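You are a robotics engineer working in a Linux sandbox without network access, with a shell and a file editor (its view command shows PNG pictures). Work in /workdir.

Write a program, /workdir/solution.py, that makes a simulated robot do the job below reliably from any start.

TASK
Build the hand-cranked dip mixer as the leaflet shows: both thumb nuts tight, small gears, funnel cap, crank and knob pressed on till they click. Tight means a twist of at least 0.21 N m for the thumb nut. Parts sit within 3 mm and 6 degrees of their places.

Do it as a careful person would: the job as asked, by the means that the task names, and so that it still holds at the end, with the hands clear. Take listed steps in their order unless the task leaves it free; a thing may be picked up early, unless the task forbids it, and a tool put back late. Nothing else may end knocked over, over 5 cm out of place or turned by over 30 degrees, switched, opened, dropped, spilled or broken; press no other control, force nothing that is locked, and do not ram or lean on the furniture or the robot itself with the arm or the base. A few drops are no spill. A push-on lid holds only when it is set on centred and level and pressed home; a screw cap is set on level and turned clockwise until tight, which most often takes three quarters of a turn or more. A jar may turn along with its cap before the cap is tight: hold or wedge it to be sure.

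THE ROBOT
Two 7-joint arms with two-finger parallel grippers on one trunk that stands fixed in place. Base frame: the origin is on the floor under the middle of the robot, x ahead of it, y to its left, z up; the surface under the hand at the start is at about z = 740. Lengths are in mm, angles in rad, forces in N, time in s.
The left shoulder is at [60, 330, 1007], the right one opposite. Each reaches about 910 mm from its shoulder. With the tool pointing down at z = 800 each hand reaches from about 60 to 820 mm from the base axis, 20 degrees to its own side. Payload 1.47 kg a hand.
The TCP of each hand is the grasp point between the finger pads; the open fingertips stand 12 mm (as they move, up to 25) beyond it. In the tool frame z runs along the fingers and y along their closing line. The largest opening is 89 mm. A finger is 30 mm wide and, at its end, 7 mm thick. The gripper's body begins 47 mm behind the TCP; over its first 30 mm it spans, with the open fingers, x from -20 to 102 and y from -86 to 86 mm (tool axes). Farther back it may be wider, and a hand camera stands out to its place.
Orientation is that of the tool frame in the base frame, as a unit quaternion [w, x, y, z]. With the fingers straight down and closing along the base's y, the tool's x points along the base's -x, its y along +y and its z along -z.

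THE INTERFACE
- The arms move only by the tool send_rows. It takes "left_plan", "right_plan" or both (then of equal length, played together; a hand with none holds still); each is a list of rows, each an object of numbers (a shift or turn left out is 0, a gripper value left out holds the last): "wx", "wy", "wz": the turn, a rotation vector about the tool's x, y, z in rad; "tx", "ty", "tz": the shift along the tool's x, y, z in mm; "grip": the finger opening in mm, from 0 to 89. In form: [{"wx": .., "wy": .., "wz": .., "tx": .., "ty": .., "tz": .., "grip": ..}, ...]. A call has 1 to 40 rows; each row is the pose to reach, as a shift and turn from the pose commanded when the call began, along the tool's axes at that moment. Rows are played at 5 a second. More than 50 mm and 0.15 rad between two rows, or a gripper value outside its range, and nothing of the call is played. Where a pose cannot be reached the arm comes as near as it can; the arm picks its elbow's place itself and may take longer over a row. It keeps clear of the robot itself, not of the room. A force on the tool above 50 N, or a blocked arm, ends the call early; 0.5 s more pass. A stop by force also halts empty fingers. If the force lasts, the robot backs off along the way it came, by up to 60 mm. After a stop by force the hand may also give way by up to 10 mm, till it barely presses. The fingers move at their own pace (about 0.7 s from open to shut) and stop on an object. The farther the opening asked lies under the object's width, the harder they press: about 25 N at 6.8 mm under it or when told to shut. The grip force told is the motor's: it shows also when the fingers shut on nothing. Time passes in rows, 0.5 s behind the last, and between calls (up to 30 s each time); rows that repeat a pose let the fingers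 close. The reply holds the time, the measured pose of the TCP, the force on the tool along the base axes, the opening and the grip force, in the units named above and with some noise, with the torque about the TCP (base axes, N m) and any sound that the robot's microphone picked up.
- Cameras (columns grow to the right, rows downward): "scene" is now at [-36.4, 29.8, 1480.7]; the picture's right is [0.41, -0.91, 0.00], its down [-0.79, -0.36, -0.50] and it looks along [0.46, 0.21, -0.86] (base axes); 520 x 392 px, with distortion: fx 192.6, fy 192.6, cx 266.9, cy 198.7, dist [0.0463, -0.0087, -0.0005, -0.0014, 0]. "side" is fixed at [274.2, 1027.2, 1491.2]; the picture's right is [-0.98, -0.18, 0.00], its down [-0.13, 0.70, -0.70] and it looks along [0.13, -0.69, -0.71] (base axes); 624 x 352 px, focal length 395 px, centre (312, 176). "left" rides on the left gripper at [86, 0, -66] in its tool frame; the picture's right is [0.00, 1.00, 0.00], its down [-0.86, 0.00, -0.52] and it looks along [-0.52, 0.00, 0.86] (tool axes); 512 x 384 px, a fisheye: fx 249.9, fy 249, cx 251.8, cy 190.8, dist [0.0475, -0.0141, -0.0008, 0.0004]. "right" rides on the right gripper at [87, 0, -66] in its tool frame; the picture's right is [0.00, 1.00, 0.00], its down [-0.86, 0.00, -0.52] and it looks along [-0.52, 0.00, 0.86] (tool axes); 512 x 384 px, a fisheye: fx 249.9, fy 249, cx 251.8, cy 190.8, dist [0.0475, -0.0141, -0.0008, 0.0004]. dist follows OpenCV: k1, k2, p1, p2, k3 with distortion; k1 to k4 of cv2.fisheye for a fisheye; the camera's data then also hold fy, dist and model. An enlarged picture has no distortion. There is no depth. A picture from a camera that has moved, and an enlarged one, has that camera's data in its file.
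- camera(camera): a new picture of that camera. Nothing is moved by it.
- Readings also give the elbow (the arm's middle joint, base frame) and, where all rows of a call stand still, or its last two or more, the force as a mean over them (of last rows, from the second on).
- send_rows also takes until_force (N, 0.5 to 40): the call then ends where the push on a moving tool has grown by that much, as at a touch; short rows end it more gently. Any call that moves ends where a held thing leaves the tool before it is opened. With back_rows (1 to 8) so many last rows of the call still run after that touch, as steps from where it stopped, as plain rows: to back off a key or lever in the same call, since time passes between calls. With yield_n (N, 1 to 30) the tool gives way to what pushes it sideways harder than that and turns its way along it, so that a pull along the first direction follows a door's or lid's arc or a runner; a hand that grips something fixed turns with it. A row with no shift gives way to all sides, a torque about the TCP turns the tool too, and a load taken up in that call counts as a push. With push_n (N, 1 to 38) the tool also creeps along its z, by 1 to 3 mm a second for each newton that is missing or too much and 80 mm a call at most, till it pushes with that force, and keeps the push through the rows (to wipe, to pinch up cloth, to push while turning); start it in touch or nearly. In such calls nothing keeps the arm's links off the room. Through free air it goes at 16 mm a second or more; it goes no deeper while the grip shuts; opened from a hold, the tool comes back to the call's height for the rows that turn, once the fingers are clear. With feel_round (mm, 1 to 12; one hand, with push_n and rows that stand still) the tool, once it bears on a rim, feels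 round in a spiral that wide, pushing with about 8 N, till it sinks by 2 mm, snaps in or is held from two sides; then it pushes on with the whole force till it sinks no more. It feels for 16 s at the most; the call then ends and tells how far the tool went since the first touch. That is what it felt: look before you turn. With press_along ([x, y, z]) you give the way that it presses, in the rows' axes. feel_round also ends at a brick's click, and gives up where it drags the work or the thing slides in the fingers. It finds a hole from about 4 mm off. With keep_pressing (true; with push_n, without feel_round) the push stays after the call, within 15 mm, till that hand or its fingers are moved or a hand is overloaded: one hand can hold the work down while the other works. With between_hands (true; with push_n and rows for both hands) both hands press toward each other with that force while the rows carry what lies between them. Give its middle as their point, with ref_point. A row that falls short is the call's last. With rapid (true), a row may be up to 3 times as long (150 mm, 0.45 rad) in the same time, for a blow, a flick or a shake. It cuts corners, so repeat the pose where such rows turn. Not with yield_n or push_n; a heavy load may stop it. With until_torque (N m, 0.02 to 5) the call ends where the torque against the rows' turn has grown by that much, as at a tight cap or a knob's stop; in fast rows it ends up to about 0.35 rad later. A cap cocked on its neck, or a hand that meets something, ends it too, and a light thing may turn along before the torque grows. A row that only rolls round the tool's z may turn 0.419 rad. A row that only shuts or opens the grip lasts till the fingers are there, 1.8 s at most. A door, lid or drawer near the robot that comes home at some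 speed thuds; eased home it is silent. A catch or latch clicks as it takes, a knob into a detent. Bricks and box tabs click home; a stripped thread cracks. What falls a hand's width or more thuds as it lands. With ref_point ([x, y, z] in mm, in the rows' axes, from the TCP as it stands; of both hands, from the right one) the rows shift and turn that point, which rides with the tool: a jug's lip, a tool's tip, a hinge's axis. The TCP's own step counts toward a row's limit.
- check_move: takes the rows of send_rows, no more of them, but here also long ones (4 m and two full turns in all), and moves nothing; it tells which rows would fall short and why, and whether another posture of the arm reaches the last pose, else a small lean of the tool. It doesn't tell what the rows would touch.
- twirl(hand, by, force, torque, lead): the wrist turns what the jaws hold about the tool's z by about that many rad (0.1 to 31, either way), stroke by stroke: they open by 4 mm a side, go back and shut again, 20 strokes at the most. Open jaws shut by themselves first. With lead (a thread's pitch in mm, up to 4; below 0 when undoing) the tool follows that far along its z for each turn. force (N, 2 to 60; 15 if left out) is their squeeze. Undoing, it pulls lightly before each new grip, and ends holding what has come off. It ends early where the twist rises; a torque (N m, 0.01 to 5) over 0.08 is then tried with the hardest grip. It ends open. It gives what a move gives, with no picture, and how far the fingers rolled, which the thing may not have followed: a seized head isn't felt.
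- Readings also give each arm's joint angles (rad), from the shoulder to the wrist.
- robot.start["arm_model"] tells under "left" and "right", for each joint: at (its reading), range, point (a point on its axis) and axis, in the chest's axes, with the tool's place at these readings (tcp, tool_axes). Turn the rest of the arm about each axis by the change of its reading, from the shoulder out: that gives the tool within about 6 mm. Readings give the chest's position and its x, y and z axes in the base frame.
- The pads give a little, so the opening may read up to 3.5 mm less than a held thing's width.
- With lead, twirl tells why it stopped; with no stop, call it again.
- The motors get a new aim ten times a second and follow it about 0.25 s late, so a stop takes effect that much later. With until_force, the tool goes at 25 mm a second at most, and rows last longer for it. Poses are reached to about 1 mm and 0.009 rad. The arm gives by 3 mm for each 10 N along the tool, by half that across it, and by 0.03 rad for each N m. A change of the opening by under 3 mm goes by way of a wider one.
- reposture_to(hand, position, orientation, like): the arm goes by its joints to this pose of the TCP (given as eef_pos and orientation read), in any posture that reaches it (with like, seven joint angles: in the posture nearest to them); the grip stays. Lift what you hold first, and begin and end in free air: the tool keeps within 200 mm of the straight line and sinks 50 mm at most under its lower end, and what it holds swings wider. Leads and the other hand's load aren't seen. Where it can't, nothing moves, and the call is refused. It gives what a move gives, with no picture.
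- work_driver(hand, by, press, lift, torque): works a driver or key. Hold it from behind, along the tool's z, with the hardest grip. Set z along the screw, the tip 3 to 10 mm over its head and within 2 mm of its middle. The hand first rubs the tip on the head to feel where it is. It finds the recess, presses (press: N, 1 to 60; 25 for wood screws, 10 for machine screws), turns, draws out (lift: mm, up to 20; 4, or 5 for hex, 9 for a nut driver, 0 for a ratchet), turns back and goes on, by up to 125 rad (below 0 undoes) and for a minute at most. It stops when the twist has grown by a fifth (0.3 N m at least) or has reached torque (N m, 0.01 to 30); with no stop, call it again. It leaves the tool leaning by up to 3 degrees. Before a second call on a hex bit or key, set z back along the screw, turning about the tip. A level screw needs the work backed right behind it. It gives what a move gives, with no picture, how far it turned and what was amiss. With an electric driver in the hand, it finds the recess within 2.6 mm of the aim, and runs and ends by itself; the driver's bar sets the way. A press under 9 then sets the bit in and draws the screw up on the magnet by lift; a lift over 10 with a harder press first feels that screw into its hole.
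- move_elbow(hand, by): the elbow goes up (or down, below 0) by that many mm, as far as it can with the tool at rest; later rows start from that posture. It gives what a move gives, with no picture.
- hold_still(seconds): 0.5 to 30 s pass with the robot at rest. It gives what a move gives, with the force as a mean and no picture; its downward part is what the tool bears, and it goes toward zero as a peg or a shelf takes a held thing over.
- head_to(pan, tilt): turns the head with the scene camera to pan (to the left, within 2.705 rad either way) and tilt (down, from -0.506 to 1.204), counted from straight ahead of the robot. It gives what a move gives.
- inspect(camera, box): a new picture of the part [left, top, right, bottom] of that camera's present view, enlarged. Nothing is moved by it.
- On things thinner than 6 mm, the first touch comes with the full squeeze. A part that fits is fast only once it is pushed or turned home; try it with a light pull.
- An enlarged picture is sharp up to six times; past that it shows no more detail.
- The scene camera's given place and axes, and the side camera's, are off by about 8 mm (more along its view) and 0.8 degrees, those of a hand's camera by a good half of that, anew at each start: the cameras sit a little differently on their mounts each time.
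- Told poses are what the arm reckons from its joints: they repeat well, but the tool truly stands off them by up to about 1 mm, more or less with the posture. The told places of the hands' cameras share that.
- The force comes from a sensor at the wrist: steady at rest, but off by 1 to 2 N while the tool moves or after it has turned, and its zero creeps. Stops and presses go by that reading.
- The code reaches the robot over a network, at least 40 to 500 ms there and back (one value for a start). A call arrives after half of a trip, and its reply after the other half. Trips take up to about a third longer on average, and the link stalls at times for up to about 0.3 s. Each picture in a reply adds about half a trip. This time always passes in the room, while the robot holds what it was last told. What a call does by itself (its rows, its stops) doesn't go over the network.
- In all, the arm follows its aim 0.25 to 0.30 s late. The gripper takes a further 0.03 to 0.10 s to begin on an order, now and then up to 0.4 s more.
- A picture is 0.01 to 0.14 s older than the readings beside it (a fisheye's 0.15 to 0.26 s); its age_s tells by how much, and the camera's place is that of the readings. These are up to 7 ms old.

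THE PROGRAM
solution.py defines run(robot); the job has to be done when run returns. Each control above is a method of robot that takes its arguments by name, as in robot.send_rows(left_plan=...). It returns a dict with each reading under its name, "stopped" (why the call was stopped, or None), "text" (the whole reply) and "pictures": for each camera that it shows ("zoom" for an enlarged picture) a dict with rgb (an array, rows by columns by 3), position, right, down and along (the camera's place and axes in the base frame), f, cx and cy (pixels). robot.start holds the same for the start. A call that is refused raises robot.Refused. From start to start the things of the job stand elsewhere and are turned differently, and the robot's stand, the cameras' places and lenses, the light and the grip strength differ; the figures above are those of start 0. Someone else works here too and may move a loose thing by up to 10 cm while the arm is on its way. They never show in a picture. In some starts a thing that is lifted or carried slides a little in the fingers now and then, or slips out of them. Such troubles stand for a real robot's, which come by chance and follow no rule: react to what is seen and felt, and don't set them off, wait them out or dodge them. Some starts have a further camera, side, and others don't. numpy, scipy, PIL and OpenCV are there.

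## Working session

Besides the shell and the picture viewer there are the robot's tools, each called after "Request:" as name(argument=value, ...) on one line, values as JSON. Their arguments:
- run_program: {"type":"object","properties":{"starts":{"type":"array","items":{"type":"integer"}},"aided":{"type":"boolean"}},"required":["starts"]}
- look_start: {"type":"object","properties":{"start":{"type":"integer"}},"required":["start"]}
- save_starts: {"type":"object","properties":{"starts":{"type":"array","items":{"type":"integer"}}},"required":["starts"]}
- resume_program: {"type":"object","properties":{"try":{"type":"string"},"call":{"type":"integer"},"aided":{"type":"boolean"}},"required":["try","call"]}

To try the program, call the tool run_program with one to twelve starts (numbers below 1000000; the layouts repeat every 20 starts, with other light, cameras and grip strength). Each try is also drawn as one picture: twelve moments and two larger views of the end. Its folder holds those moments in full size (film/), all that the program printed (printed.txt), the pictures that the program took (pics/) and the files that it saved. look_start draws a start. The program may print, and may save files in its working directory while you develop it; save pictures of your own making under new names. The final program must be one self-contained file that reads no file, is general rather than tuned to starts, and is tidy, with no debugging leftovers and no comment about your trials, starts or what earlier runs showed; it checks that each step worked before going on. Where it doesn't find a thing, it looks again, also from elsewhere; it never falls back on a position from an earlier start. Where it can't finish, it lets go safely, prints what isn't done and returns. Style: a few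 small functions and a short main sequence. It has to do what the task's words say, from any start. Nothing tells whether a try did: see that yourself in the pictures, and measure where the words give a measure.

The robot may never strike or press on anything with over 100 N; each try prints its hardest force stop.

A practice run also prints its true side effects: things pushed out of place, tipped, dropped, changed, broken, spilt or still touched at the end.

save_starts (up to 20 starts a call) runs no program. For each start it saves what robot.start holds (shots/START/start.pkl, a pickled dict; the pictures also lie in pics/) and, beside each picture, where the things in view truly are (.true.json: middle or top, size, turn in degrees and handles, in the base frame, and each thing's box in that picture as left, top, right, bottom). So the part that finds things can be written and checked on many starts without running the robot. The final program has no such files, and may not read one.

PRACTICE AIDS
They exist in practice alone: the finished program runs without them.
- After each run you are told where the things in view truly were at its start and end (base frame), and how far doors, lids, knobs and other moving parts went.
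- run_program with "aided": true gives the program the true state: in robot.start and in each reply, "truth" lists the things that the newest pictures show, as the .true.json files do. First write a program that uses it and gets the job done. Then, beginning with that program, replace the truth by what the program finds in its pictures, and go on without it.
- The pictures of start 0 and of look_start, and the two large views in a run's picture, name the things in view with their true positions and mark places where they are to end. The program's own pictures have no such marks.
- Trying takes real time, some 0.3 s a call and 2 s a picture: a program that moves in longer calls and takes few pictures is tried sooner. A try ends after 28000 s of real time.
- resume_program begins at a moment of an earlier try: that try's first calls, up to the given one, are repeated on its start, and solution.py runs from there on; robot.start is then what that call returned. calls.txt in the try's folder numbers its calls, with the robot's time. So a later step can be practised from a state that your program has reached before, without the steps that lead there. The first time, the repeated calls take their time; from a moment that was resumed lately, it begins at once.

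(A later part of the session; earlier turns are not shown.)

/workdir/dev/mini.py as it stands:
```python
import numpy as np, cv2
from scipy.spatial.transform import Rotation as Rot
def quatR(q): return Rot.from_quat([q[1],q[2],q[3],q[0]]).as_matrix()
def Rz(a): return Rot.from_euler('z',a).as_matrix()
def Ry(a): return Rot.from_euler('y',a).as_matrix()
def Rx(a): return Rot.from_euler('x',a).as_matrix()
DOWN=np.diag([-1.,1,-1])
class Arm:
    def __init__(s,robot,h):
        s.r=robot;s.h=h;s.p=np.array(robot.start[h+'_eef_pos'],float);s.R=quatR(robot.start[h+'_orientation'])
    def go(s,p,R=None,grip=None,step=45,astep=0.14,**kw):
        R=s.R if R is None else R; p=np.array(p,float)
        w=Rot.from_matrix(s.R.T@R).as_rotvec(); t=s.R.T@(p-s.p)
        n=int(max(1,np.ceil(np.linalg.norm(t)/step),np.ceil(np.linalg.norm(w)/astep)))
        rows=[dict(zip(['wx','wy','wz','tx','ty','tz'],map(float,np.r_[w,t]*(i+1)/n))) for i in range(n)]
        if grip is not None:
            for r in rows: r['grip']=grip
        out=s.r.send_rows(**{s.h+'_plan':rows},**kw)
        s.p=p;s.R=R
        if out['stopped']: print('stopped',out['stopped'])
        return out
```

Request:
run_program(starts=[0,1,2])

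```text
start 0: the program ran to its end; ended at 59 s after 57 calls; force stops 0; side effects: none; picture: runs/005_start0/film.png
truly, at the start (base frame, mm): mixer base middle [395.0, 220.0, 813.0], turned -90.0 degrees; bowl ring middle [334.0, 417.0, 747.0], turned -93.0 degrees; dip bowl middle [453.0, 409.0, 775.0], turned -91.0 degrees; gear deck middle [362.0, 595.0, 776.0], turned 40.0 degrees; mixer whisk middle [405.0, 99.0, 754.0], turned -100.0 degrees; mixer whisk middle [619.0, -146.0, 785.0], turned 128.0 degrees; thrust washer middle [385.0, 53.0, 761.0], turned -90.0 degrees; drive gear middle [255.0, -8.0, 778.0], turned 0.0 degrees; spacer sleeve middle [308.0, -176.0, 762.0], turned -56.0 degrees; spacer sleeve middle [199.0, 80.0, 752.0], turned 155.0 degrees; gear cover middle [576.0, 550.0, 765.0], turned 0.0 degrees; feed funnel middle [472.0, -90.0, 811.0], turned -98.0 degrees; small gear middle [527.0, 274.0, 749.0], turned -87.0 degrees; small gear middle [264.0, 253.0, 749.0], turned -44.0 degrees; thumb nut middle [225.0, 167.0, 748.0], turned -16.0 degrees; thumb nut middle [456.0, -196.0, 748.0], turned -62.0 degrees
truly, at the end (base frame, mm): mixer base middle [395.0, 220.0, 813.0], turned -90.0 degrees; bowl ring middle [334.0, 417.0, 747.0], turned -93.0 degrees; dip bowl middle [453.0, 409.0, 775.0], turned -91.0 degrees; gear deck middle [362.0, 595.0, 776.0], turned 40.0 degrees; mixer whisk middle [405.0, 99.0, 754.0], turned -100.0 degrees; mixer whisk middle [619.0, -146.0, 785.0], turned 128.0 degrees; thrust washer middle [385.0, 53.0, 761.0], turned -90.0 degrees; drive gear middle [255.0, -8.0, 778.0], turned 0.0 degrees; spacer sleeve middle [308.0, -176.0, 762.0], turned -56.0 degrees; spacer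 sleeve middle [199.0, 80.0, 752.0], turned 155.0 degrees; gear cover middle [576.0, 550.0, 765.0], turned 0.0 degrees; feed funnel middle [472.0, -90.0, 811.0], turned -98.0 degrees; small gear middle [527.0, 274.0, 749.0], turned -87.0 degrees; small gear middle [264.0, 253.0, 749.0], turned -44.0 degrees; thumb nut middle [225.0, 167.0, 748.0], turned -16.0 degrees; thumb nut middle [456.0, -196.0, 748.0], turned -62.0 degrees

start 1: the program ran to its end; ended at 58 s after 57 calls; force stops 0; side effects: none; picture: runs/005_start1/film.png
truly, at the start (base frame, mm): mixer base middle [445.0, 70.0, 813.0], turned -90.0 degrees; bowl ring middle [360.0, 240.0, 747.0], turned -90.0 degrees; dip bowl middle [520.0, 242.0, 775.0], turned -90.0 degrees; gear deck middle [322.0, 394.0, 776.0], turned 116.0 degrees; mixer whisk middle [580.0, 1.0, 785.0], turned 112.0 degrees; mixer whisk middle [477.0, -392.0, 785.0], turned -165.0 degrees; thrust washer middle [435.0, -97.0, 761.0], turned -90.0 degrees; drive gear middle [418.0, -297.0, 778.0], turned -90.0 degrees; spacer sleeve middle [608.0, -239.0, 752.0], turned 105.0 degrees; spacer sleeve middle [600.0, -340.0, 752.0], turned 39.0 degrees; gear cover middle [509.0, 429.0, 765.0], turned -77.0 degrees; feed funnel middle [535.0, -280.0, 811.0], turned -90.0 degrees; small gear middle [331.0, 83.0, 749.0], turned -53.0 degrees; small gear middle [536.0, -355.0, 749.0], turned -54.0 degrees; thumb nut middle [304.0, -240.0, 758.0], turned -176.0 degrees; thumb nut middle [271.0, -144.0, 748.0], turned -153.0 degrees
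truly, at the end (base frame, mm): mixer base middle [445.0, 70.0, 813.0], turned -90.0 degrees; bowl ring middle [360.0, 240.0, 747.0], turned -90.0 degrees; dip bowl middle [520.0, 242.0, 775.0], turned -90.0 degrees; gear deck middle [322.0, 394.0, 776.0], turned 116.0 degrees; mixer whisk middle [580.0, 1.0, 785.0], turned 112.0 degrees; mixer whisk middle [477.0, -392.0, 785.0], turned -165.0 degrees; thrust washer middle [435.0, -97.0, 761.0], turned -90.0 degrees; drive gear middle [418.0, -297.0, 778.0], turned -90.0 degrees; spacer sleeve middle [608.0, -239.0, 752.0], turned 105.0 degrees; spacer sleeve middle [600.0, -340.0, 752.0], turned 39.0 degrees; gear cover middle [509.0, 429.0, 765.0], turned -77.0 degrees; feed funnel middle [535.0, -280.0, 811.0], turned -90.0 degrees; small gear middle [331.0, 83.0, 749.0], turned -53.0 degrees; small gear middle [536.0, -355.0, 749.0], turned -54.0 degrees; thumb nut middle [304.0, -240.0, 758.0], turned -176.0 degrees; thumb nut middle [271.0, -144.0, 748.0], turned -153.0 degrees

start 2: the program ran to its end; ended at 57 s after 57 calls; force stops 0; side effects: none; picture: runs/005_start2/film.png
truly, at the start (base frame, mm): mixer base middle [493.0, 225.0, 813.0], turned 86.0 degrees; bowl ring middle [437.0, 425.0, 747.0], turned -87.0 degrees; dip bowl middle [638.0, 421.0, 775.0], turned -85.0 degrees; gear deck middle [520.0, 604.0, 776.0], turned 93.0 degrees; mixer whisk middle [689.0, 45.0, 785.0], turned -171.0 degrees; mixer whisk middle [602.0, 66.0, 792.0], turned -92.0 degrees; thrust washer middle [535.0, 53.0, 761.0], turned -90.0 degrees; drive gear middle [534.0, -29.0, 778.0], turned -59.0 degrees; spacer sleeve middle [369.0, 153.0, 752.0], turned 137.0 degrees; spacer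 sleeve middle [696.0, 197.0, 752.0], turned -160.0 degrees; gear cover middle [691.0, 597.0, 765.0], turned -93.0 degrees; feed funnel middle [635.0, -130.0, 811.0], turned -90.0 degrees; small gear middle [371.0, -39.0, 749.0], turned 140.0 degrees; small gear middle [613.0, 153.0, 749.0], turned -81.0 degrees; thumb nut middle [382.0, 307.0, 748.0], turned 26.0 degrees; thumb nut middle [415.0, 47.0, 758.0], turned 125.0 degrees
truly, at the end (base frame, mm): mixer base middle [493.0, 225.0, 813.0], turned 86.0 degrees; bowl ring middle [437.0, 425.0, 747.0], turned -87.0 degrees; dip bowl middle [638.0, 421.0, 775.0], turned -85.0 degrees; gear deck middle [520.0, 604.0, 776.0], turned 93.0 degrees; mixer whisk middle [689.0, 45.0, 785.0], turned -171.0 degrees; mixer whisk middle [602.0, 66.0, 792.0], turned -92.0 degrees; thrust washer middle [535.0, 53.0, 761.0], turned -90.0 degrees; drive gear middle [534.0, -29.0, 778.0], turned -59.0 degrees; spacer sleeve middle [369.0, 153.0, 752.0], turned 137.0 degrees; spacer sleeve middle [696.0, 197.0, 752.0], turned -160.0 degrees; gear cover middle [691.0, 597.0, 765.0], turned -93.0 degrees; feed funnel middle [635.0, -130.0, 811.0], turned -90.0 degrees; small gear middle [371.0, -39.0, 749.0], turned 140.0 degrees; small gear middle [613.0, 153.0, 749.0], turned -81.0 degrees; thumb nut middle [382.0, 307.0, 748.0], turned 26.0 degrees; thumb nut middle [415.0, 47.0, 758.0], turned 125.0 degrees
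```

```bash
cd /workdir; ls runs
```

```text
002_start1
003_start0
004_start0
005_start0
005_start1
005_start2
```

```bash
cd /workdir
cat > dev/sheet.py <<'E'
import sys,pickle,numpy as np,cv2
P=pickle.load(open(sys.argv[1],'rb'));n=int(sys.argv[2]);sz=int(sys.argv[3]);sel=eval(sys.argv[4]) if len(sys.argv)>4 else range(len(P))
ims=[]
for i in sel:
    im=cv2.resize(P[i]['rgb'][::-1,::-1],(sz,sz),interpolation=cv2.INTER_AREA).copy();cv2.putText(im,str(i),(5,20),0,.6,(255,255,0),2);ims.append(im)
while len(ims)%n: ims.append(ims[0]*0)
cv2.imwrite('dev/o.png',np.vstack([np.hstack(ims[i:i+n]) for i in range(0,len(ims),n)])[...,::-1])
E
python3 dev/sheet.py runs/005_start2/P.pkl 6 300 "[9,14,15,8,3,2,10,13,16,7,4,1,11,12,17,6,5,0]"; python3 -c "
import pickle
for p in pickle.load(open('runs/005_start2/P.pkl','rb')): print(p['hand'],p['position'],p['f'],p['cx'],p['cy'],p['tcp'],p['j'])
" | head -20; ls -l --time-style=full-iso runs/005_start*/P.pkl
```

```text
right [ 280.  -330.4 1100.8] 409.4 255.3 396.3 [338.6, -329.9, 1008.0] [0.335, -0.393, -0.286, 2.26, -0.075, 1.607, -3.046]
right [ 419.8 -330.1 1101.3] 409.4 255.3 396.3 [482.6, -329.6, 1011.4] [1.939, -0.244, -1.813, 1.789, -0.192, 1.6, -2.967]
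right [ 518.8 -330.  1100.9] 409.4 255.3 396.3 [601.7, -330.0, 1029.5] [2.265, -0.501, -1.983, 1.496, -0.442, 1.494, -2.847]
right [ 519.2 -160.  1101.7] 409.4 255.3 396.3 [602.2, -159.7, 1030.0] [2.688, -0.597, -2.04, 1.353, -0.494, 1.545, -2.536]
right [ 419.8 -159.8 1101.5] 409.4 255.3 396.3 [483.1, -160.2, 1011.7] [2.423, -0.417, -1.869, 1.67, -0.239, 1.607, -2.539]
right [ 279.8 -160.4 1101.6] 409.4 255.3 396.3 [338.6, -160.3, 1008.8] [1.595, -0.496, -0.969, 2.152, -0.169, 1.559, -2.374]
right [ 2.7980e+02 -5.0000e-01  1.1014e+03] 409.4 255.3 396.3 [338.5, -0.6, 1008.9] [1.798, 0.112, -1.11, 1.84, 0.316, 1.534, -2.52]
right [ 420.    -1.2 1101. ] 409.4 255.3 396.3 [491.7, -1.2, 1018.2] [1.316, 0.583, -1.042, 1.351, 0.555, 1.674, -2.834]
right [ 4.8930e+02 -5.0000e-01  1.1004e+03] 409.4 255.3 396.3 [576.2, -0.8, 1033.5] [1.162, 0.707, -1.026, 1.141, 0.588, 1.581, -2.868]
left [ 520.2  520.7 1100.9] 409.4 255.3 396.3 [602.2, 520.5, 1029.8] [1.995, -0.803, -1.754, 1.293, -0.782, 1.684, -3.04]
left [ 420.5  520.5 1101.2] 409.4 255.3 396.3 [482.5, 519.9, 1011.6] [1.693, -0.81, -1.531, 1.59, -0.759, 1.883, -2.971]
left [ 280.4  521.  1101.1] 409.4 255.3 396.3 [338.0, 520.3, 1008.8] [1.136, -0.944, -1.119, 2.049, -0.74, 1.955, -2.918]
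left [ 279.8  340.8 1101. ] 409.4 255.3 396.3 [337.6, 340.1, 1008.5] [1.288, -0.836, -0.963, 2.225, -0.464, 1.789, -2.553]
left [ 420.7  340.3 1101.3] 409.4 255.3 396.3 [482.4, 339.8, 1011.9] [1.843, -0.609, -1.515, 1.766, -0.492, 1.717, -2.712]
left [ 520.8  340.3 1101.2] 409.4 255.3 396.3 [602.1, 340.0, 1029.6] [2.162, -0.7, -1.719, 1.47, -0.67, 1.602, -2.73]
left [ 520.9  171.5 1101.5] 409.4 255.3 396.3 [602.6, 171.0, 1029.9] [2.58, -0.728, -1.813, 1.349, -0.668, 1.621, -2.459]
left [ 420.1  170.5 1100.7] 409.4 255.3 396.3 [482.1, 170.1, 1011.2] [2.306, -0.637, -1.623, 1.674, -0.438, 1.677, -2.386]
left [ 280.2  170.1 1101. ] 409.4 255.3 396.3 [337.8, 169.9, 1008.5] [1.773, -0.695, -1.063, 2.152, -0.323, 1.621, -2.217]
-rw-r--r-- 1 agent agent 14165132 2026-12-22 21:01:07.396605345 +0000 runs/005_start0/P.pkl
-rw-r--r-- 1 agent agent 14165132 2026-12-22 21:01:01.536605608 +0000 runs/005_start1/P.pkl
-rw-r--r-- 1 agent agent 14165132 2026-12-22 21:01:08.160605311 +0000 runs/005_start2/P.pkl
```

View /workdir/dev/o.png

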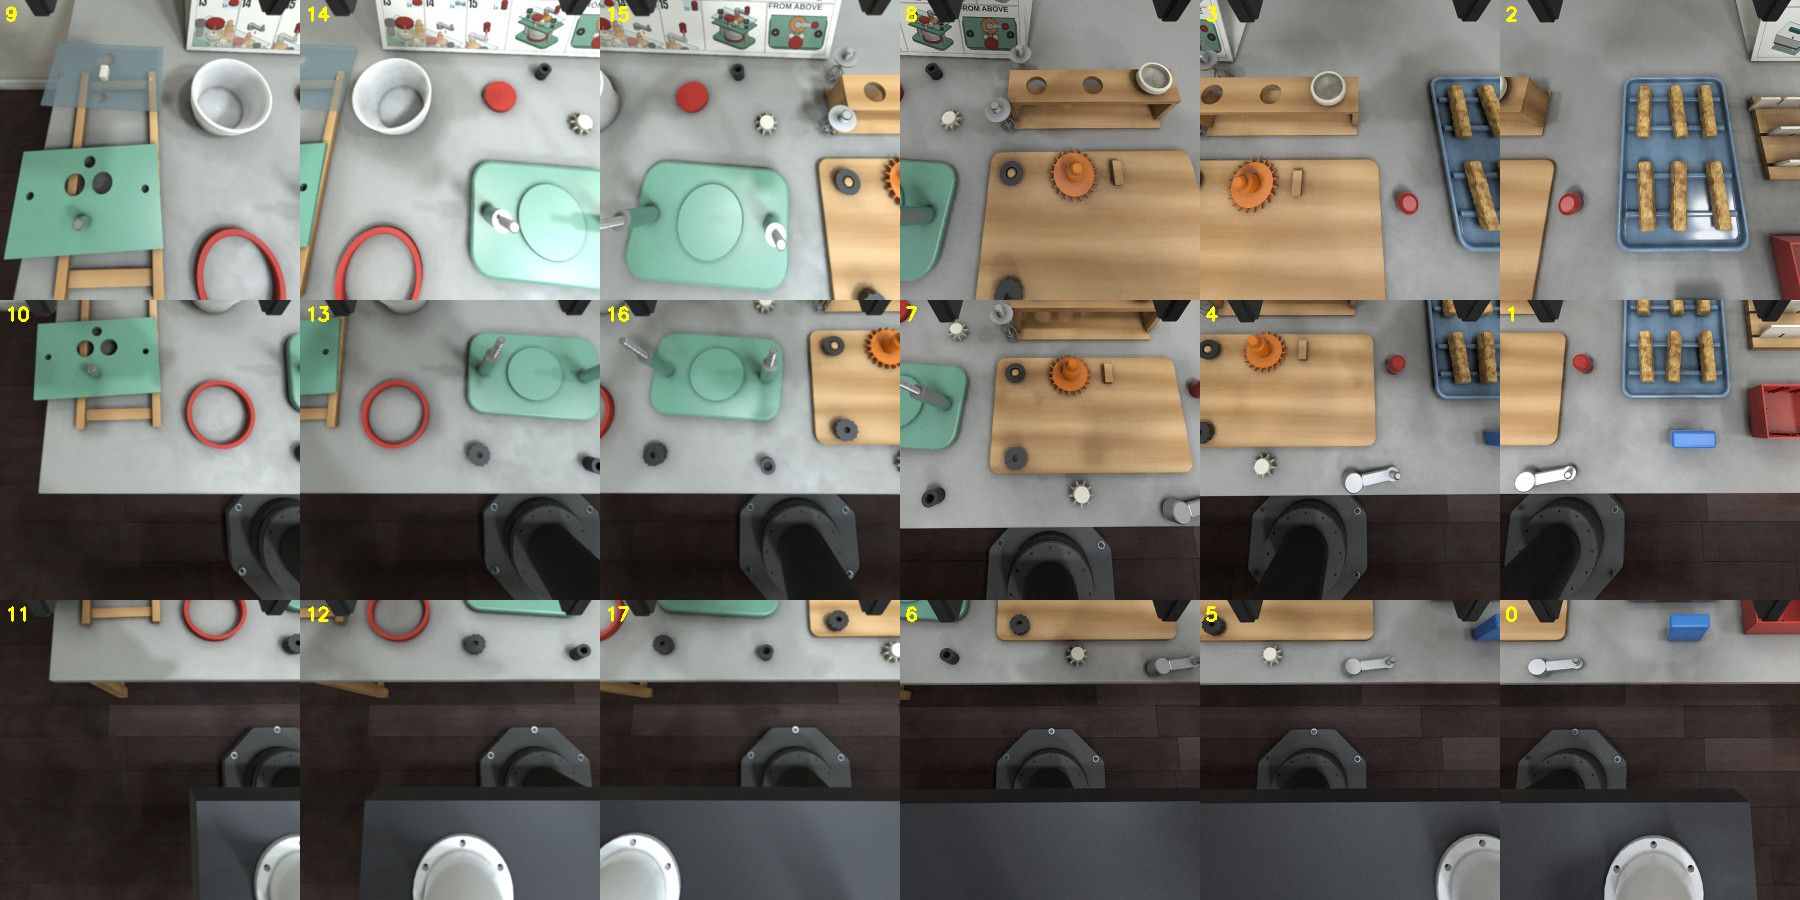

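```bash
cd /workdir; cat >> dev/mini.py <<'E'
def rows_for(a,p,R,n,grip=None):
    w=Rot.from_matrix(a.R.T@R).as_rotvec(); t=a.R.T@(np.array(p,float)-a.p)
    rows=[dict(zip(['wx','wy','wz','tx','ty','tz'],map(float,np.r_[w,t]*min(1,(i+1)/n)))) for i in range(n+1)]
    if grip is not None:
        for r in rows: r['grip']=grip
    a.p=np.array(p,float);a.R=R
    return rows
def both(robot,A,goals,grip=None):
    n=1
    for h,(p,R) in goals.items():
        n=max(n,np.ceil(np.linalg.norm(p-A[h].p)/45),np.ceil(Rot.from_matrix(A[h].R.T@R).magnitude()/0.14))
    o=robot.send_rows(**{h+'_plan':rows_for(A[h],p,R,int(n),grip) for h,(p,R) in goals.items()})
    if o['stopped']: print('stopped',o['stopped'])
    return o
def zoom(robot,h,box,o,tag=''):
    p=robot.inspect(camera=h,box=[int(b) for b in box])['pictures']['zoom']
    p['tag']=tag;p['hand']=h
    if o and h in('left','right'):
        p['tcp']=o[h+'_eef_pos'];p['q']=o[h+'_orientation'];p['j']=o[h+'_joint angles'];p['w']=o[h+'_width']
    return p
E
cat dev/mini.py > solution.py; cat >> solution.py <<'E'
import pickle
def run(robot):
    P=[]
    A={h:Arm(robot,h) for h in('left','right')}
    def view(x,y,tilt,z=1100):
        R=Ry(tilt)@DOWN
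        o=both(robot,A,{h:(np.array([x,yy,z])-R@[86,0,-66],R) for h,yy in(('left',y),('right',y-540))})
        for h in A: P.append(zoom(robot,h,[132,10,372,250],o,'survey'))
        return o
    for x,t,ys in[(300,.25,(200,380,560)),(430,.15,(560,380,200)),(520,0,(200,380,560))]:
        for y in ys: o=view(x,y,t)
    G={'left':np.array([420.,330,1020]),'right':np.array([440.,-150,1020])}
    o=both(robot,A,{h:(G[h],DOWN) for h in A})
    for h in A:
        P.append(zoom(robot,h,[70,220,190,340],o,'f89a'));P.append(zoom(robot,h,[315,220,435,340],o,'f89b'))
        P.append(zoom(robot,h,[132,10,372,250],o,'roll'))
    for g,box in((45,[150,180,350,330]),(10,[190,190,310,310])):
        both(robot,A,{h:(G[h],DOWN) for h in A},g);o=robot.hold_still(seconds=0.5)
        for h in A: P.append(zoom(robot,h,box,o,'f%d'%g))
    for a in(1.5,3.0,4.5):
        o=both(robot,A,{h:(G[h],Rz(a)@DOWN) for h in A},89)
        for h in A: P.append(zoom(robot,h,[132,10,372,250],o,'roll'))
    pickle.dump(P,open('P.pkl','wb'))
E
df -h /workdir | tail -1
```

```text
/dev/vda        252G  1.6G   80G   2% /
```

Request:
run_program(starts=[0,1,2,3,4,5,6,7,8,9,10,11])

```text
start 0: the program ran to its end; ended at 39 s after 51 calls; force stops 0; side effects: none; picture: runs/006_start0/film.png
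truly, at the start (base frame, mm): mixer base middle [395.0, 220.0, 813.0], turned -90.0 degrees; bowl ring middle [334.0, 417.0, 747.0], turned -93.0 degrees; dip bowl middle [453.0, 409.0, 775.0], turned -91.0 degrees; gear deck middle [362.0, 595.0, 776.0], turned 40.0 degrees; mixer whisk middle [405.0, 99.0, 754.0], turned -100.0 degrees; mixer whisk middle [619.0, -146.0, 785.0], turned 128.0 degrees; thrust washer middle [385.0, 53.0, 761.0], turned -90.0 degrees; drive gear middle [255.0, -8.0, 778.0], turned 0.0 degrees; spacer sleeve middle [308.0, -176.0, 762.0], turned -56.0 degrees; spacer sleeve middle [199.0, 80.0, 752.0], turned 155.0 degrees; gear cover middle [576.0, 550.0, 765.0], turned 0.0 degrees; feed funnel middle [472.0, -90.0, 811.0], turned -98.0 degrees; small gear middle [527.0, 274.0, 749.0], turned -87.0 degrees; small gear middle [264.0, 253.0, 749.0], turned -44.0 degrees; thumb nut middle [225.0, 167.0, 748.0], turned -16.0 degrees; thumb nut middle [456.0, -196.0, 748.0], turned -62.0 degrees
truly, at the end (base frame, mm): mixer base middle [395.0, 220.0, 813.0], turned -90.0 degrees; bowl ring middle [334.0, 417.0, 747.0], turned -93.0 degrees; dip bowl middle [453.0, 409.0, 775.0], turned -91.0 degrees; gear deck middle [362.0, 595.0, 776.0], turned 40.0 degrees; mixer whisk middle [405.0, 99.0, 754.0], turned -100.0 degrees; mixer whisk middle [619.0, -146.0, 785.0], turned 128.0 degrees; thrust washer middle [385.0, 53.0, 761.0], turned -90.0 degrees; drive gear middle [255.0, -8.0, 778.0], turned 0.0 degrees; spacer sleeve middle [308.0, -176.0, 762.0], turned -56.0 degrees; spacer sleeve middle [199.0, 80.0, 752.0], turned 155.0 degrees; gear cover middle [576.0, 550.0, 765.0], turned 0.0 degrees; feed funnel middle [472.0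, -90.0, 811.0], turned -98.0 degrees; small gear middle [527.0, 274.0, 749.0], turned -87.0 degrees; small gear middle [264.0, 253.0, 749.0], turned -44.0 degrees; thumb nut middle [225.0, 167.0, 748.0], turned -16.0 degrees; thumb nut middle [456.0, -196.0, 748.0], turned -62.0 degrees

start 1: the program ran to its end; ended at 35 s after 51 calls; force stops 0; side effects: none; picture: runs/006_start1/film.png
truly, at the start (base frame, mm): mixer base middle [445.0, 70.0, 813.0], turned -90.0 degrees; bowl ring middle [360.0, 240.0, 747.0], turned -90.0 degrees; dip bowl middle [520.0, 242.0, 775.0], turned -90.0 degrees; gear deck middle [322.0, 394.0, 776.0], turned 116.0 degrees; mixer whisk middle [580.0, 1.0, 785.0], turned 112.0 degrees; mixer whisk middle [477.0, -392.0, 785.0], turned -165.0 degrees; thrust washer middle [435.0, -97.0, 761.0], turned -90.0 degrees; drive gear middle [418.0, -297.0, 778.0], turned -90.0 degrees; spacer sleeve middle [608.0, -239.0, 752.0], turned 105.0 degrees; spacer sleeve middle [600.0, -340.0, 752.0], turned 39.0 degrees; gear cover middle [509.0, 429.0, 765.0], turned -77.0 degrees; feed funnel middle [535.0, -280.0, 811.0], turned -90.0 degrees; small gear middle [331.0, 83.0, 749.0], turned -53.0 degrees; small gear middle [536.0, -355.0, 749.0], turned -54.0 degrees; thumb nut middle [304.0, -240.0, 758.0], turned -176.0 degrees; thumb nut middle [271.0, -144.0, 748.0], turned -153.0 degrees
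truly, at the end (base frame, mm): mixer base middle [445.0, 70.0, 813.0], turned -90.0 degrees; bowl ring middle [360.0, 240.0, 747.0], turned -90.0 degrees; dip bowl middle [520.0, 242.0, 775.0], turned -90.0 degrees; gear deck middle [322.0, 394.0, 776.0], turned 116.0 degrees; mixer whisk middle [580.0, 1.0, 785.0], turned 112.0 degrees; mixer whisk middle [477.0, -392.0, 785.0], turned -165.0 degrees; thrust washer middle [435.0, -97.0, 761.0], turned -90.0 degrees; drive gear middle [418.0, -297.0, 778.0], turned -90.0 degrees; spacer sleeve middle [608.0, -239.0, 752.0], turned 105.0 degrees; spacer sleeve middle [600.0, -340.0, 752.0], turned 39.0 degrees; gear cover middle [509.0, 429.0, 765.0], turned -77.0 degrees; feed funnel middle [535.0, -280.0, 811.0], turned -90.0 degrees; small gear middle [331.0, 83.0, 749.0], turned -53.0 degrees; small gear middle [536.0, -355.0, 749.0], turned -54.0 degrees; thumb nut middle [304.0, -240.0, 758.0], turned -176.0 degrees; thumb nut middle [271.0, -144.0, 748.0], turned -153.0 degrees

start 2: the program ran to its end; ended at 34 s after 51 calls; force stops 0; side effects: none; picture: runs/006_start2/film.png
truly, at the start (base frame, mm): mixer base middle [493.0, 225.0, 813.0], turned 86.0 degrees; bowl ring middle [437.0, 425.0, 747.0], turned -87.0 degrees; dip bowl middle [638.0, 421.0, 775.0], turned -85.0 degrees; gear deck middle [520.0, 604.0, 776.0], turned 93.0 degrees; mixer whisk middle [689.0, 45.0, 785.0], turned -171.0 degrees; mixer whisk middle [602.0, 66.0, 792.0], turned -92.0 degrees; thrust washer middle [535.0, 53.0, 761.0], turned -90.0 degrees; drive gear middle [534.0, -29.0, 778.0], turned -59.0 degrees; spacer sleeve middle [369.0, 153.0, 752.0], turned 137.0 degrees; spacer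 sleeve middle [696.0, 197.0, 752.0], turned -160.0 degrees; gear cover middle [691.0, 597.0, 765.0], turned -93.0 degrees; feed funnel middle [635.0, -130.0, 811.0], turned -90.0 degrees; small gear middle [371.0, -39.0, 749.0], turned 140.0 degrees; small gear middle [613.0, 153.0, 749.0], turned -81.0 degrees; thumb nut middle [382.0, 307.0, 748.0], turned 26.0 degrees; thumb nut middle [415.0, 47.0, 758.0], turned 125.0 degrees
truly, at the end (base frame, mm): mixer base middle [493.0, 225.0, 813.0], turned 86.0 degrees; bowl ring middle [437.0, 425.0, 747.0], turned -87.0 degrees; dip bowl middle [638.0, 421.0, 775.0], turned -85.0 degrees; gear deck middle [520.0, 604.0, 776.0], turned 93.0 degrees; mixer whisk middle [689.0, 45.0, 785.0], turned -171.0 degrees; mixer whisk middle [602.0, 66.0, 792.0], turned -92.0 degrees; thrust washer middle [535.0, 53.0, 761.0], turned -90.0 degrees; drive gear middle [534.0, -29.0, 778.0], turned -59.0 degrees; spacer sleeve middle [369.0, 153.0, 752.0], turned 137.0 degrees; spacer sleeve middle [696.0, 197.0, 752.0], turned -160.0 degrees; gear cover middle [691.0, 597.0, 765.0], turned -93.0 degrees; feed funnel middle [635.0, -130.0, 811.0], turned -90.0 degrees; small gear middle [371.0, -39.0, 749.0], turned 140.0 degrees; small gear middle [613.0, 153.0, 749.0], turned -81.0 degrees; thumb nut middle [382.0, 307.0, 748.0], turned 26.0 degrees; thumb nut middle [415.0, 47.0, 758.0], turned 125.0 degrees

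start 3: the program ran to its end; ended at 36 s after 51 calls; force stops 0; side effects: none; picture: runs/006_start3/film.png
truly, at the start (base frame, mm): mixer base middle [507.0, 111.0, 813.0], turned -85.0 degrees; bowl ring middle [441.0, 343.0, 747.0], turned -93.0 degrees; dip bowl middle [559.0, 308.0, 775.0], turned -91.0 degrees; gear deck middle [415.0, 457.0, 775.0], turned -9.0 degrees; mixer whisk middle [308.0, -197.0, 785.0], turned -81.0 degrees; mixer whisk middle [614.0, 116.0, 785.0], turned 156.0 degrees; thrust washer middle [485.0, -47.0, 761.0], turned -90.0 degrees; drive gear middle [351.0, -365.0, 768.0], turned -170.0 degrees; spacer sleeve middle [390.0, 138.0, 752.0], turned -50.0 degrees; spacer sleeve middle [315.0, -115.0, 750.0], turned 2.0 degrees; gear cover middle [609.0, 490.0, 765.0], turned -93.0 degrees; feed funnel middle [574.0, -196.0, 811.0], turned -92.0 degrees; small gear middle [327.0, 178.0, 757.0], turned 56.0 degrees; small gear middle [472.0, -240.0, 759.0], turned -151.0 degrees; thumb nut middle [680.0, -145.0, 748.0], turned -147.0 degrees; thumb nut middle [392.0, 67.0, 748.0], turned 118.0 degrees
truly, at the end (base frame, mm): mixer base middle [507.0, 111.0, 813.0], turned -85.0 degrees; bowl ring middle [441.0, 343.0, 747.0], turned -93.0 degrees; dip bowl middle [559.0, 308.0, 775.0], turned -91.0 degrees; gear deck middle [415.0, 457.0, 775.0], turned -9.0 degrees; mixer whisk middle [308.0, -197.0, 785.0], turned -81.0 degrees; mixer whisk middle [614.0, 116.0, 785.0], turned 156.0 degrees; thrust washer middle [485.0, -47.0, 761.0], turned -90.0 degrees; drive gear middle [351.0, -365.0, 768.0], turned -170.0 degrees; spacer sleeve middle [390.0, 138.0, 752.0], turned -50.0 degrees; spacer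 sleeve middle [315.0, -115.0, 750.0], turned 2.0 degrees; gear cover middle [609.0, 490.0, 765.0], turned -93.0 degrees; feed funnel middle [574.0, -196.0, 811.0], turned -92.0 degrees; small gear middle [327.0, 178.0, 757.0], turned 56.0 degrees; small gear middle [472.0, -240.0, 759.0], turned -151.0 degrees; thumb nut middle [680.0, -145.0, 748.0], turned -147.0 degrees; thumb nut middle [392.0, 67.0, 748.0], turned 118.0 degrees

start 4: the program ran to its end; ended at 47 s after 51 calls; force stops 0; side effects: none; picture: runs/006_start4/film.png
truly, at the start (base frame, mm): mixer base middle [404.0, 203.0, 813.0], turned -84.0 degrees; bowl ring middle [304.0, 436.0, 747.0], turned -1.0 degrees; dip bowl middle [438.0, 412.0, 775.0], turned -81.0 degrees; gear deck middle [227.0, 544.0, 776.0], turned -112.0 degrees; mixer whisk middle [617.0, -75.0, 785.0], turned -176.0 degrees; mixer whisk middle [472.0, -210.0, 785.0], turned 98.0 degrees; thrust washer middle [385.0, 53.0, 761.0], turned -90.0 degrees; drive gear middle [247.0, -255.0, 768.0], turned -161.0 degrees; spacer sleeve middle [505.0, 99.0, 752.0], turned 114.0 degrees; spacer sleeve middle [228.0, 54.0, 752.0], turned -104.0 degrees; gear cover middle [530.0, 605.0, 762.0], turned 37.0 degrees; feed funnel middle [485.0, -130.0, 811.0], turned -90.0 degrees; small gear middle [240.0, 233.0, 761.0], turned -51.0 degrees; small gear middle [294.0, -170.0, 759.0], turned 50.0 degrees; thumb nut middle [223.0, 147.0, 748.0], turned 159.0 degrees; thumb nut middle [384.0, -169.0, 758.0], turned -47.0 degrees
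truly, at the end (base frame, mm): mixer base middle [404.0, 203.0, 813.0], turned -84.0 degrees; bowl ring middle [304.0, 436.0, 747.0], turned -1.0 degrees; dip bowl middle [438.0, 412.0, 775.0], turned -81.0 degrees; gear deck middle [227.0, 544.0, 776.0], turned -112.0 degrees; mixer whisk middle [617.0, -75.0, 785.0], turned -176.0 degrees; mixer whisk middle [472.0, -210.0, 785.0], turned 98.0 degrees; thrust washer middle [385.0, 53.0, 761.0], turned -90.0 degrees; drive gear middle [247.0, -255.0, 768.0], turned -161.0 degrees; spacer sleeve middle [505.0, 99.0, 752.0], turned 114.0 degrees; spacer sleeve middle [228.0, 54.0, 752.0], turned -104.0 degrees; gear cover middle [530.0, 605.0, 762.0], turned 37.0 degrees; feed funnel middle [485.0, -130.0, 811.0], turned -90.0 degrees; small gear middle [240.0, 233.0, 761.0], turned -51.0 degrees; small gear middle [294.0, -170.0, 759.0], turned 50.0 degrees; thumb nut middle [223.0, 147.0, 748.0], turned 159.0 degrees; thumb nut middle [384.0, -169.0, 758.0], turned -47.0 degrees

start 5: the program ran to its end; ended at 32 s after 51 calls; force stops 0; side effects: none; picture: runs/006_start5/film.png
truly, at the start (base frame, mm): mixer base middle [445.0, 170.0, 813.0], turned -90.0 degrees; bowl ring middle [294.0, 112.0, 747.0], turned -21.0 degrees; dip bowl middle [527.0, 345.0, 775.0], turned -92.0 degrees; gear deck middle [340.0, 404.0, 774.0], turned -171.0 degrees; mixer whisk middle [517.0, 40.0, 785.0], turned -85.0 degrees; mixer whisk middle [632.0, -112.0, 785.0], turned 121.0 degrees; thrust washer middle [435.0, 3.0, 761.0], turned -90.0 degrees; drive gear middle [426.0, -237.0, 778.0], turned 11.0 degrees; spacer sleeve middle [603.0, 165.0, 752.0], turned -59.0 degrees; spacer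 sleeve middle [353.0, 275.0, 752.0], turned 171.0 degrees; gear cover middle [588.0, 525.0, 765.0], turned 49.0 degrees; feed funnel middle [532.0, -183.0, 811.0], turned -89.0 degrees; small gear middle [260.0, -22.0, 749.0], turned -39.0 degrees; small gear middle [609.0, 9.0, 749.0], turned -149.0 degrees; thumb nut middle [434.0, -54.0, 758.0], turned 178.0 degrees; thumb nut middle [425.0, -105.0, 758.0], turned -99.0 degrees
truly, at the end (base frame, mm): mixer base middle [445.0, 170.0, 813.0], turned -90.0 degrees; bowl ring middle [294.0, 112.0, 747.0], turned -21.0 degrees; dip bowl middle [527.0, 345.0, 775.0], turned -92.0 degrees; gear deck middle [340.0, 404.0, 774.0], turned -171.0 degrees; mixer whisk middle [517.0, 40.0, 785.0], turned -85.0 degrees; mixer whisk middle [632.0, -112.0, 785.0], turned 121.0 degrees; thrust washer middle [435.0, 3.0, 761.0], turned -90.0 degrees; drive gear middle [426.0, -237.0, 778.0], turned 11.0 degrees; spacer sleeve middle [603.0, 165.0, 752.0], turned -59.0 degrees; spacer sleeve middle [353.0, 275.0, 752.0], turned 171.0 degrees; gear cover middle [588.0, 525.0, 765.0], turned 49.0 degrees; feed funnel middle [532.0, -183.0, 811.0], turned -89.0 degrees; small gear middle [260.0, -22.0, 749.0], turned -39.0 degrees; small gear middle [609.0, 9.0, 749.0], turned -149.0 degrees; thumb nut middle [434.0, -54.0, 758.0], turned 178.0 degrees; thumb nut middle [425.0, -105.0, 758.0], turned -99.0 degrees

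start 6: the program ran to its end; ended at 47 s after 51 calls; force stops 0; side effects: none; picture: runs/006_start6/film.png
truly, at the start (base frame, mm): mixer base middle [532.0, 65.0, 813.0], turned -91.0 degrees; bowl ring middle [415.0, 230.0, 747.0], turned -89.0 degrees; dip bowl middle [532.0, 242.0, 775.0], turned -92.0 degrees; gear deck middle [483.0, 409.0, 775.0], turned -167.0 degrees; mixer whisk middle [632.0, -177.0, 785.0], turned 37.0 degrees; mixer whisk middle [403.0, 5.0, 785.0], turned -63.0 degrees; thrust washer middle [486.0, -119.0, 761.0], turned -99.0 degrees; drive gear middle [624.0, -368.0, 768.0], turned -115.0 degrees; spacer sleeve middle [319.0, 74.0, 752.0], turned 12.0 degrees; spacer sleeve middle [418.0, -313.0, 762.0], turned -54.0 degrees; gear cover middle [725.0, 434.0, 765.0], turned -5.0 degrees; feed funnel middle [581.0, -268.0, 811.0], turned -91.0 degrees; small gear middle [350.0, 143.0, 749.0], turned 130.0 degrees; small gear middle [339.0, -24.0, 749.0], turned 152.0 degrees; thumb nut middle [396.0, -169.0, 758.0], turned 98.0 degrees; thumb nut middle [399.0, -99.0, 758.0], turned 108.0 degrees
truly, at the end (base frame, mm): mixer base middle [532.0, 65.0, 813.0], turned -91.0 degrees; bowl ring middle [415.0, 230.0, 747.0], turned -89.0 degrees; dip bowl middle [532.0, 242.0, 775.0], turned -92.0 degrees; gear deck middle [483.0, 409.0, 775.0], turned -167.0 degrees; mixer whisk middle [632.0, -177.0, 785.0], turned 37.0 degrees; mixer whisk middle [403.0, 5.0, 785.0], turned -63.0 degrees; thrust washer middle [486.0, -119.0, 761.0], turned -99.0 degrees; drive gear middle [624.0, -368.0, 768.0], turned -115.0 degrees; spacer sleeve middle [319.0, 74.0, 752.0], turned 12.0 degrees; spacer sleeve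 middle [418.0, -313.0, 762.0], turned -54.0 degrees; gear cover middle [725.0, 434.0, 765.0], turned -5.0 degrees; feed funnel middle [581.0, -268.0, 811.0], turned -91.0 degrees; small gear middle [350.0, 143.0, 749.0], turned 130.0 degrees; small gear middle [339.0, -24.0, 749.0], turned 152.0 degrees; thumb nut middle [396.0, -169.0, 758.0], turned 98.0 degrees; thumb nut middle [399.0, -99.0, 758.0], turned 108.0 degrees

start 7: the program ran to its end; ended at 46 s after 51 calls; force stops 0; side effects: none; picture: runs/006_start7/film.png
truly, at the start (base frame, mm): mixer base middle [447.0, 111.0, 813.0], turned 78.0 degrees; bowl ring middle [291.0, 300.0, 747.0], turned -84.0 degrees; dip bowl middle [502.0, 298.0, 775.0], turned -94.0 degrees; gear deck middle [236.0, 258.0, 774.0], turned -93.0 degrees; mixer whisk middle [204.0, 69.0, 785.0], turned -128.0 degrees; mixer whisk middle [644.0, -160.0, 785.0], turned 84.0 degrees; thrust washer middle [385.0, -47.0, 761.0], turned -90.0 degrees; drive gear middle [346.0, -131.0, 778.0], turned -53.0 degrees; spacer sleeve middle [410.0, -271.0, 762.0], turned -103.0 degrees; spacer sleeve middle [230.0, -353.0, 752.0], turned 162.0 degrees; gear cover middle [459.0, 464.0, 762.0], turned -7.0 degrees; feed funnel middle [485.0, -230.0, 811.0], turned -90.0 degrees; small gear middle [324.0, -342.0, 749.0], turned -178.0 degrees; small gear middle [618.0, -104.0, 749.0], turned -177.0 degrees; thumb nut middle [312.0, 52.0, 748.0], turned -112.0 degrees; thumb nut middle [200.0, -219.0, 748.0], turned -34.0 degrees
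truly, at the end (base frame, mm): mixer base middle [447.0, 111.0, 813.0], turned 78.0 degrees; bowl ring middle [291.0, 300.0, 747.0], turned -84.0 degrees; dip bowl middle [502.0, 298.0, 775.0], turned -94.0 degrees; gear deck middle [236.0, 258.0, 774.0], turned -93.0 degrees; mixer whisk middle [204.0, 69.0, 785.0], turned -128.0 degrees; mixer whisk middle [644.0, -160.0, 785.0], turned 84.0 degrees; thrust washer middle [385.0, -47.0, 761.0], turned -90.0 degrees; drive gear middle [346.0, -131.0, 778.0], turned -53.0 degrees; spacer sleeve middle [410.0, -271.0, 762.0], turned -103.0 degrees; spacer sleeve middle [230.0, -353.0, 752.0], turned 162.0 degrees; gear cover middle [459.0, 464.0, 762.0], turned -7.0 degrees; feed funnel middle [485.0, -230.0, 811.0], turned -90.0 degrees; small gear middle [324.0, -342.0, 749.0], turned -178.0 degrees; small gear middle [618.0, -104.0, 749.0], turned -177.0 degrees; thumb nut middle [312.0, 52.0, 748.0], turned -112.0 degrees; thumb nut middle [200.0, -219.0, 748.0], turned -34.0 degrees

start 8: the program ran to its end; ended at 67 s after 51 calls; force stops 0; side effects: none; picture: runs/006_start8/film.png
truly, at the start (base frame, mm): mixer base middle [524.0, 215.0, 813.0], turned -92.0 degrees; bowl ring middle [362.0, 385.0, 747.0], turned -74.0 degrees; dip bowl middle [507.0, 388.0, 775.0], turned -96.0 degrees; gear deck middle [363.0, 490.0, 776.0], turned 99.0 degrees; mixer whisk middle [339.0, 267.0, 785.0], turned 81.0 degrees; mixer whisk middle [597.0, 63.0, 785.0], turned 125.0 degrees; thrust washer middle [435.0, 53.0, 761.0], turned -90.0 degrees; drive gear middle [317.0, -220.0, 773.0], turned -67.0 degrees; spacer sleeve middle [378.0, 176.0, 752.0], turned -39.0 degrees; spacer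 sleeve middle [713.0, -158.0, 752.0], turned 108.0 degrees; gear cover middle [593.0, 558.0, 765.0], turned 27.0 degrees; feed funnel middle [523.0, -117.0, 811.0], turned -92.0 degrees; small gear middle [398.0, -156.0, 759.0], turned -100.0 degrees; small gear middle [309.0, 115.0, 749.0], turned 177.0 degrees; thumb nut middle [550.0, -196.0, 748.0], turned 85.0 degrees; thumb nut middle [403.0, 268.0, 748.0], turned 155.0 degrees
truly, at the end (base frame, mm): mixer base middle [524.0, 215.0, 813.0], turned -92.0 degrees; bowl ring middle [362.0, 385.0, 747.0], turned -74.0 degrees; dip bowl middle [507.0, 388.0, 775.0], turned -96.0 degrees; gear deck middle [363.0, 490.0, 776.0], turned 99.0 degrees; mixer whisk middle [339.0, 267.0, 785.0], turned 81.0 degrees; mixer whisk middle [597.0, 63.0, 785.0], turned 125.0 degrees; thrust washer middle [435.0, 53.0, 761.0], turned -90.0 degrees; drive gear middle [317.0, -220.0, 773.0], turned -67.0 degrees; spacer sleeve middle [378.0, 176.0, 752.0], turned -39.0 degrees; spacer sleeve middle [713.0, -158.0, 752.0], turned 108.0 degrees; gear cover middle [593.0, 558.0, 765.0], turned 27.0 degrees; feed funnel middle [523.0, -117.0, 811.0], turned -92.0 degrees; small gear middle [398.0, -156.0, 759.0], turned -100.0 degrees; small gear middle [309.0, 115.0, 749.0], turned 177.0 degrees; thumb nut middle [550.0, -196.0, 748.0], turned 85.0 degrees; thumb nut middle [403.0, 268.0, 748.0], turned 155.0 degrees

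start 9: the program ran to its end; ended at 44 s after 51 calls; force stops 0; side effects: none; picture: runs/006_start9/film.png
truly, at the start (base frame, mm): mixer base middle [400.0, 173.0, 813.0], turned -95.0 degrees; bowl ring middle [259.0, 286.0, 747.0], turned -2.0 degrees; dip bowl middle [470.0, 342.0, 775.0], turned -90.0 degrees; gear deck middle [261.0, 558.0, 776.0], turned 89.0 degrees; mixer whisk middle [188.0, -134.0, 785.0], turned 144.0 degrees; mixer whisk middle [235.0, 180.0, 785.0], turned -163.0 degrees; thrust washer middle [385.0, 3.0, 761.0], turned -90.0 degrees; drive gear middle [333.0, -255.0, 776.0], turned -90.0 degrees; spacer sleeve middle [400.0, -172.0, 762.0], turned 147.0 degrees; spacer sleeve middle [294.0, 126.0, 752.0], turned 117.0 degrees; gear cover middle [518.0, 522.0, 765.0], turned 155.0 degrees; feed funnel middle [488.0, -196.0, 811.0], turned -92.0 degrees; small gear middle [630.0, -94.0, 749.0], turned 179.0 degrees; small gear middle [695.0, -128.0, 749.0], turned 131.0 degrees; thumb nut middle [403.0, -244.0, 758.0], turned -120.0 degrees; thumb nut middle [197.0, -216.0, 748.0], turned -99.0 degrees
truly, at the end (base frame, mm): mixer base middle [400.0, 173.0, 813.0], turned -95.0 degrees; bowl ring middle [259.0, 286.0, 747.0], turned -2.0 degrees; dip bowl middle [470.0, 342.0, 775.0], turned -90.0 degrees; gear deck middle [261.0, 558.0, 776.0], turned 89.0 degrees; mixer whisk middle [188.0, -134.0, 785.0], turned 144.0 degrees; mixer whisk middle [235.0, 180.0, 785.0], turned -163.0 degrees; thrust washer middle [385.0, 3.0, 761.0], turned -90.0 degrees; drive gear middle [333.0, -255.0, 776.0], turned -90.0 degrees; spacer sleeve middle [400.0, -172.0, 762.0], turned 147.0 degrees; spacer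 sleeve middle [294.0, 126.0, 752.0], turned 117.0 degrees; gear cover middle [518.0, 522.0, 765.0], turned 155.0 degrees; feed funnel middle [488.0, -196.0, 811.0], turned -92.0 degrees; small gear middle [630.0, -94.0, 749.0], turned 179.0 degrees; small gear middle [695.0, -128.0, 749.0], turned 131.0 degrees; thumb nut middle [403.0, -244.0, 758.0], turned -120.0 degrees; thumb nut middle [197.0, -216.0, 748.0], turned -99.0 degrees

start 10: the program ran to its end; ended at 46 s after 51 calls; force stops 0; side effects: none; picture: runs/006_start10/film.png
truly, at the start (base frame, mm): mixer base middle [395.0, 20.0, 813.0], turned -90.0 degrees; bowl ring middle [294.0, 191.0, 747.0], turned -110.0 degrees; dip bowl middle [470.0, 192.0, 775.0], turned -90.0 degrees; gear deck middle [330.0, 269.0, 776.0], turned 100.0 degrees; mixer whisk middle [497.0, 38.0, 785.0], turned -179.0 degrees; mixer whisk middle [485.0, -255.0, 792.0], turned -90.0 degrees; thrust washer middle [384.0, -144.0, 761.0], turned -89.0 degrees; drive gear middle [391.0, -327.0, 778.0], turned -177.0 degrees; spacer sleeve middle [290.0, -11.0, 752.0], turned -166.0 degrees; spacer sleeve middle [267.0, 46.0, 752.0], turned 5.0 degrees; gear cover middle [515.0, 353.0, 765.0], turned -85.0 degrees; feed funnel middle [485.0, -330.0, 811.0], turned -90.0 degrees; small gear middle [313.0, -204.0, 759.0], turned -18.0 degrees; small gear middle [234.0, -54.0, 749.0], turned -147.0 degrees; thumb nut middle [204.0, -385.0, 748.0], turned 96.0 degrees; thumb nut middle [577.0, -342.0, 748.0], turned -7.0 degrees
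truly, at the end (base frame, mm): mixer base middle [395.0, 20.0, 813.0], turned -90.0 degrees; bowl ring middle [294.0, 191.0, 747.0], turned -110.0 degrees; dip bowl middle [470.0, 192.0, 775.0], turned -90.0 degrees; gear deck middle [330.0, 269.0, 776.0], turned 100.0 degrees; mixer whisk middle [497.0, 38.0, 785.0], turned -179.0 degrees; mixer whisk middle [485.0, -255.0, 792.0], turned -90.0 degrees; thrust washer middle [384.0, -144.0, 761.0], turned -89.0 degrees; drive gear middle [391.0, -327.0, 778.0], turned -177.0 degrees; spacer sleeve middle [290.0, -11.0, 752.0], turned -166.0 degrees; spacer sleeve middle [267.0, 46.0, 752.0], turned 5.0 degrees; gear cover middle [515.0, 353.0, 765.0], turned -85.0 degrees; feed funnel middle [485.0, -330.0, 811.0], turned -90.0 degrees; small gear middle [313.0, -204.0, 759.0], turned -18.0 degrees; small gear middle [234.0, -54.0, 749.0], turned -147.0 degrees; thumb nut middle [204.0, -385.0, 748.0], turned 96.0 degrees; thumb nut middle [577.0, -342.0, 748.0], turned -7.0 degrees

start 11: the program ran to its end; ended at 42 s after 51 calls; force stops 0; side effects: none; picture: runs/006_start11/film.png
truly, at the start (base frame, mm): mixer base middle [494.0, 152.0, 813.0], turned -85.0 degrees; bowl ring middle [394.0, 368.0, 747.0], turned -96.0 degrees; dip bowl middle [551.0, 351.0, 775.0], turned -86.0 degrees; gear deck middle [390.0, 449.0, 776.0], turned 99.0 degrees; mixer whisk middle [563.0, -272.0, 785.0], turned 86.0 degrees; mixer whisk middle [362.0, -319.0, 785.0], turned -103.0 degrees; thrust washer middle [485.0, 3.0, 761.0], turned -90.0 degrees; drive gear middle [305.0, 1.0, 768.0], turned -44.0 degrees; spacer sleeve middle [307.0, 235.0, 752.0], turned -57.0 degrees; spacer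 sleeve middle [313.0, -209.0, 752.0], turned 99.0 degrees; gear cover middle [553.0, 518.0, 765.0], turned -84.0 degrees; feed funnel middle [622.0, -156.0, 811.0], turned -112.0 degrees; small gear middle [380.0, 257.0, 749.0], turned -33.0 degrees; small gear middle [370.0, 113.0, 749.0], turned -111.0 degrees; thumb nut middle [426.0, -18.0, 758.0], turned -169.0 degrees; thumb nut middle [513.0, -55.0, 758.0], turned 139.0 degrees
truly, at the end (base frame, mm): mixer base middle [494.0, 152.0, 813.0], turned -85.0 degrees; bowl ring middle [394.0, 368.0, 747.0], turned -96.0 degrees; dip bowl middle [551.0, 351.0, 775.0], turned -86.0 degrees; gear deck middle [390.0, 449.0, 776.0], turned 99.0 degrees; mixer whisk middle [563.0, -272.0, 785.0], turned 86.0 degrees; mixer whisk middle [362.0, -319.0, 785.0], turned -103.0 degrees; thrust washer middle [485.0, 3.0, 761.0], turned -90.0 degrees; drive gear middle [305.0, 1.0, 768.0], turned -44.0 degrees; spacer sleeve middle [307.0, 235.0, 752.0], turned -57.0 degrees; spacer sleeve middle [313.0, -209.0, 752.0], turned 99.0 degrees; gear cover middle [553.0, 518.0, 765.0], turned -84.0 degrees; feed funnel middle [622.0, -156.0, 811.0], turned -112.0 degrees; small gear middle [380.0, 257.0, 749.0], turned -33.0 degrees; small gear middle [370.0, 113.0, 749.0], turned -111.0 degrees; thumb nut middle [426.0, -18.0, 758.0], turned -169.0 degrees; thumb nut middle [513.0, -55.0, 758.0], turned 139.0 degrees
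```

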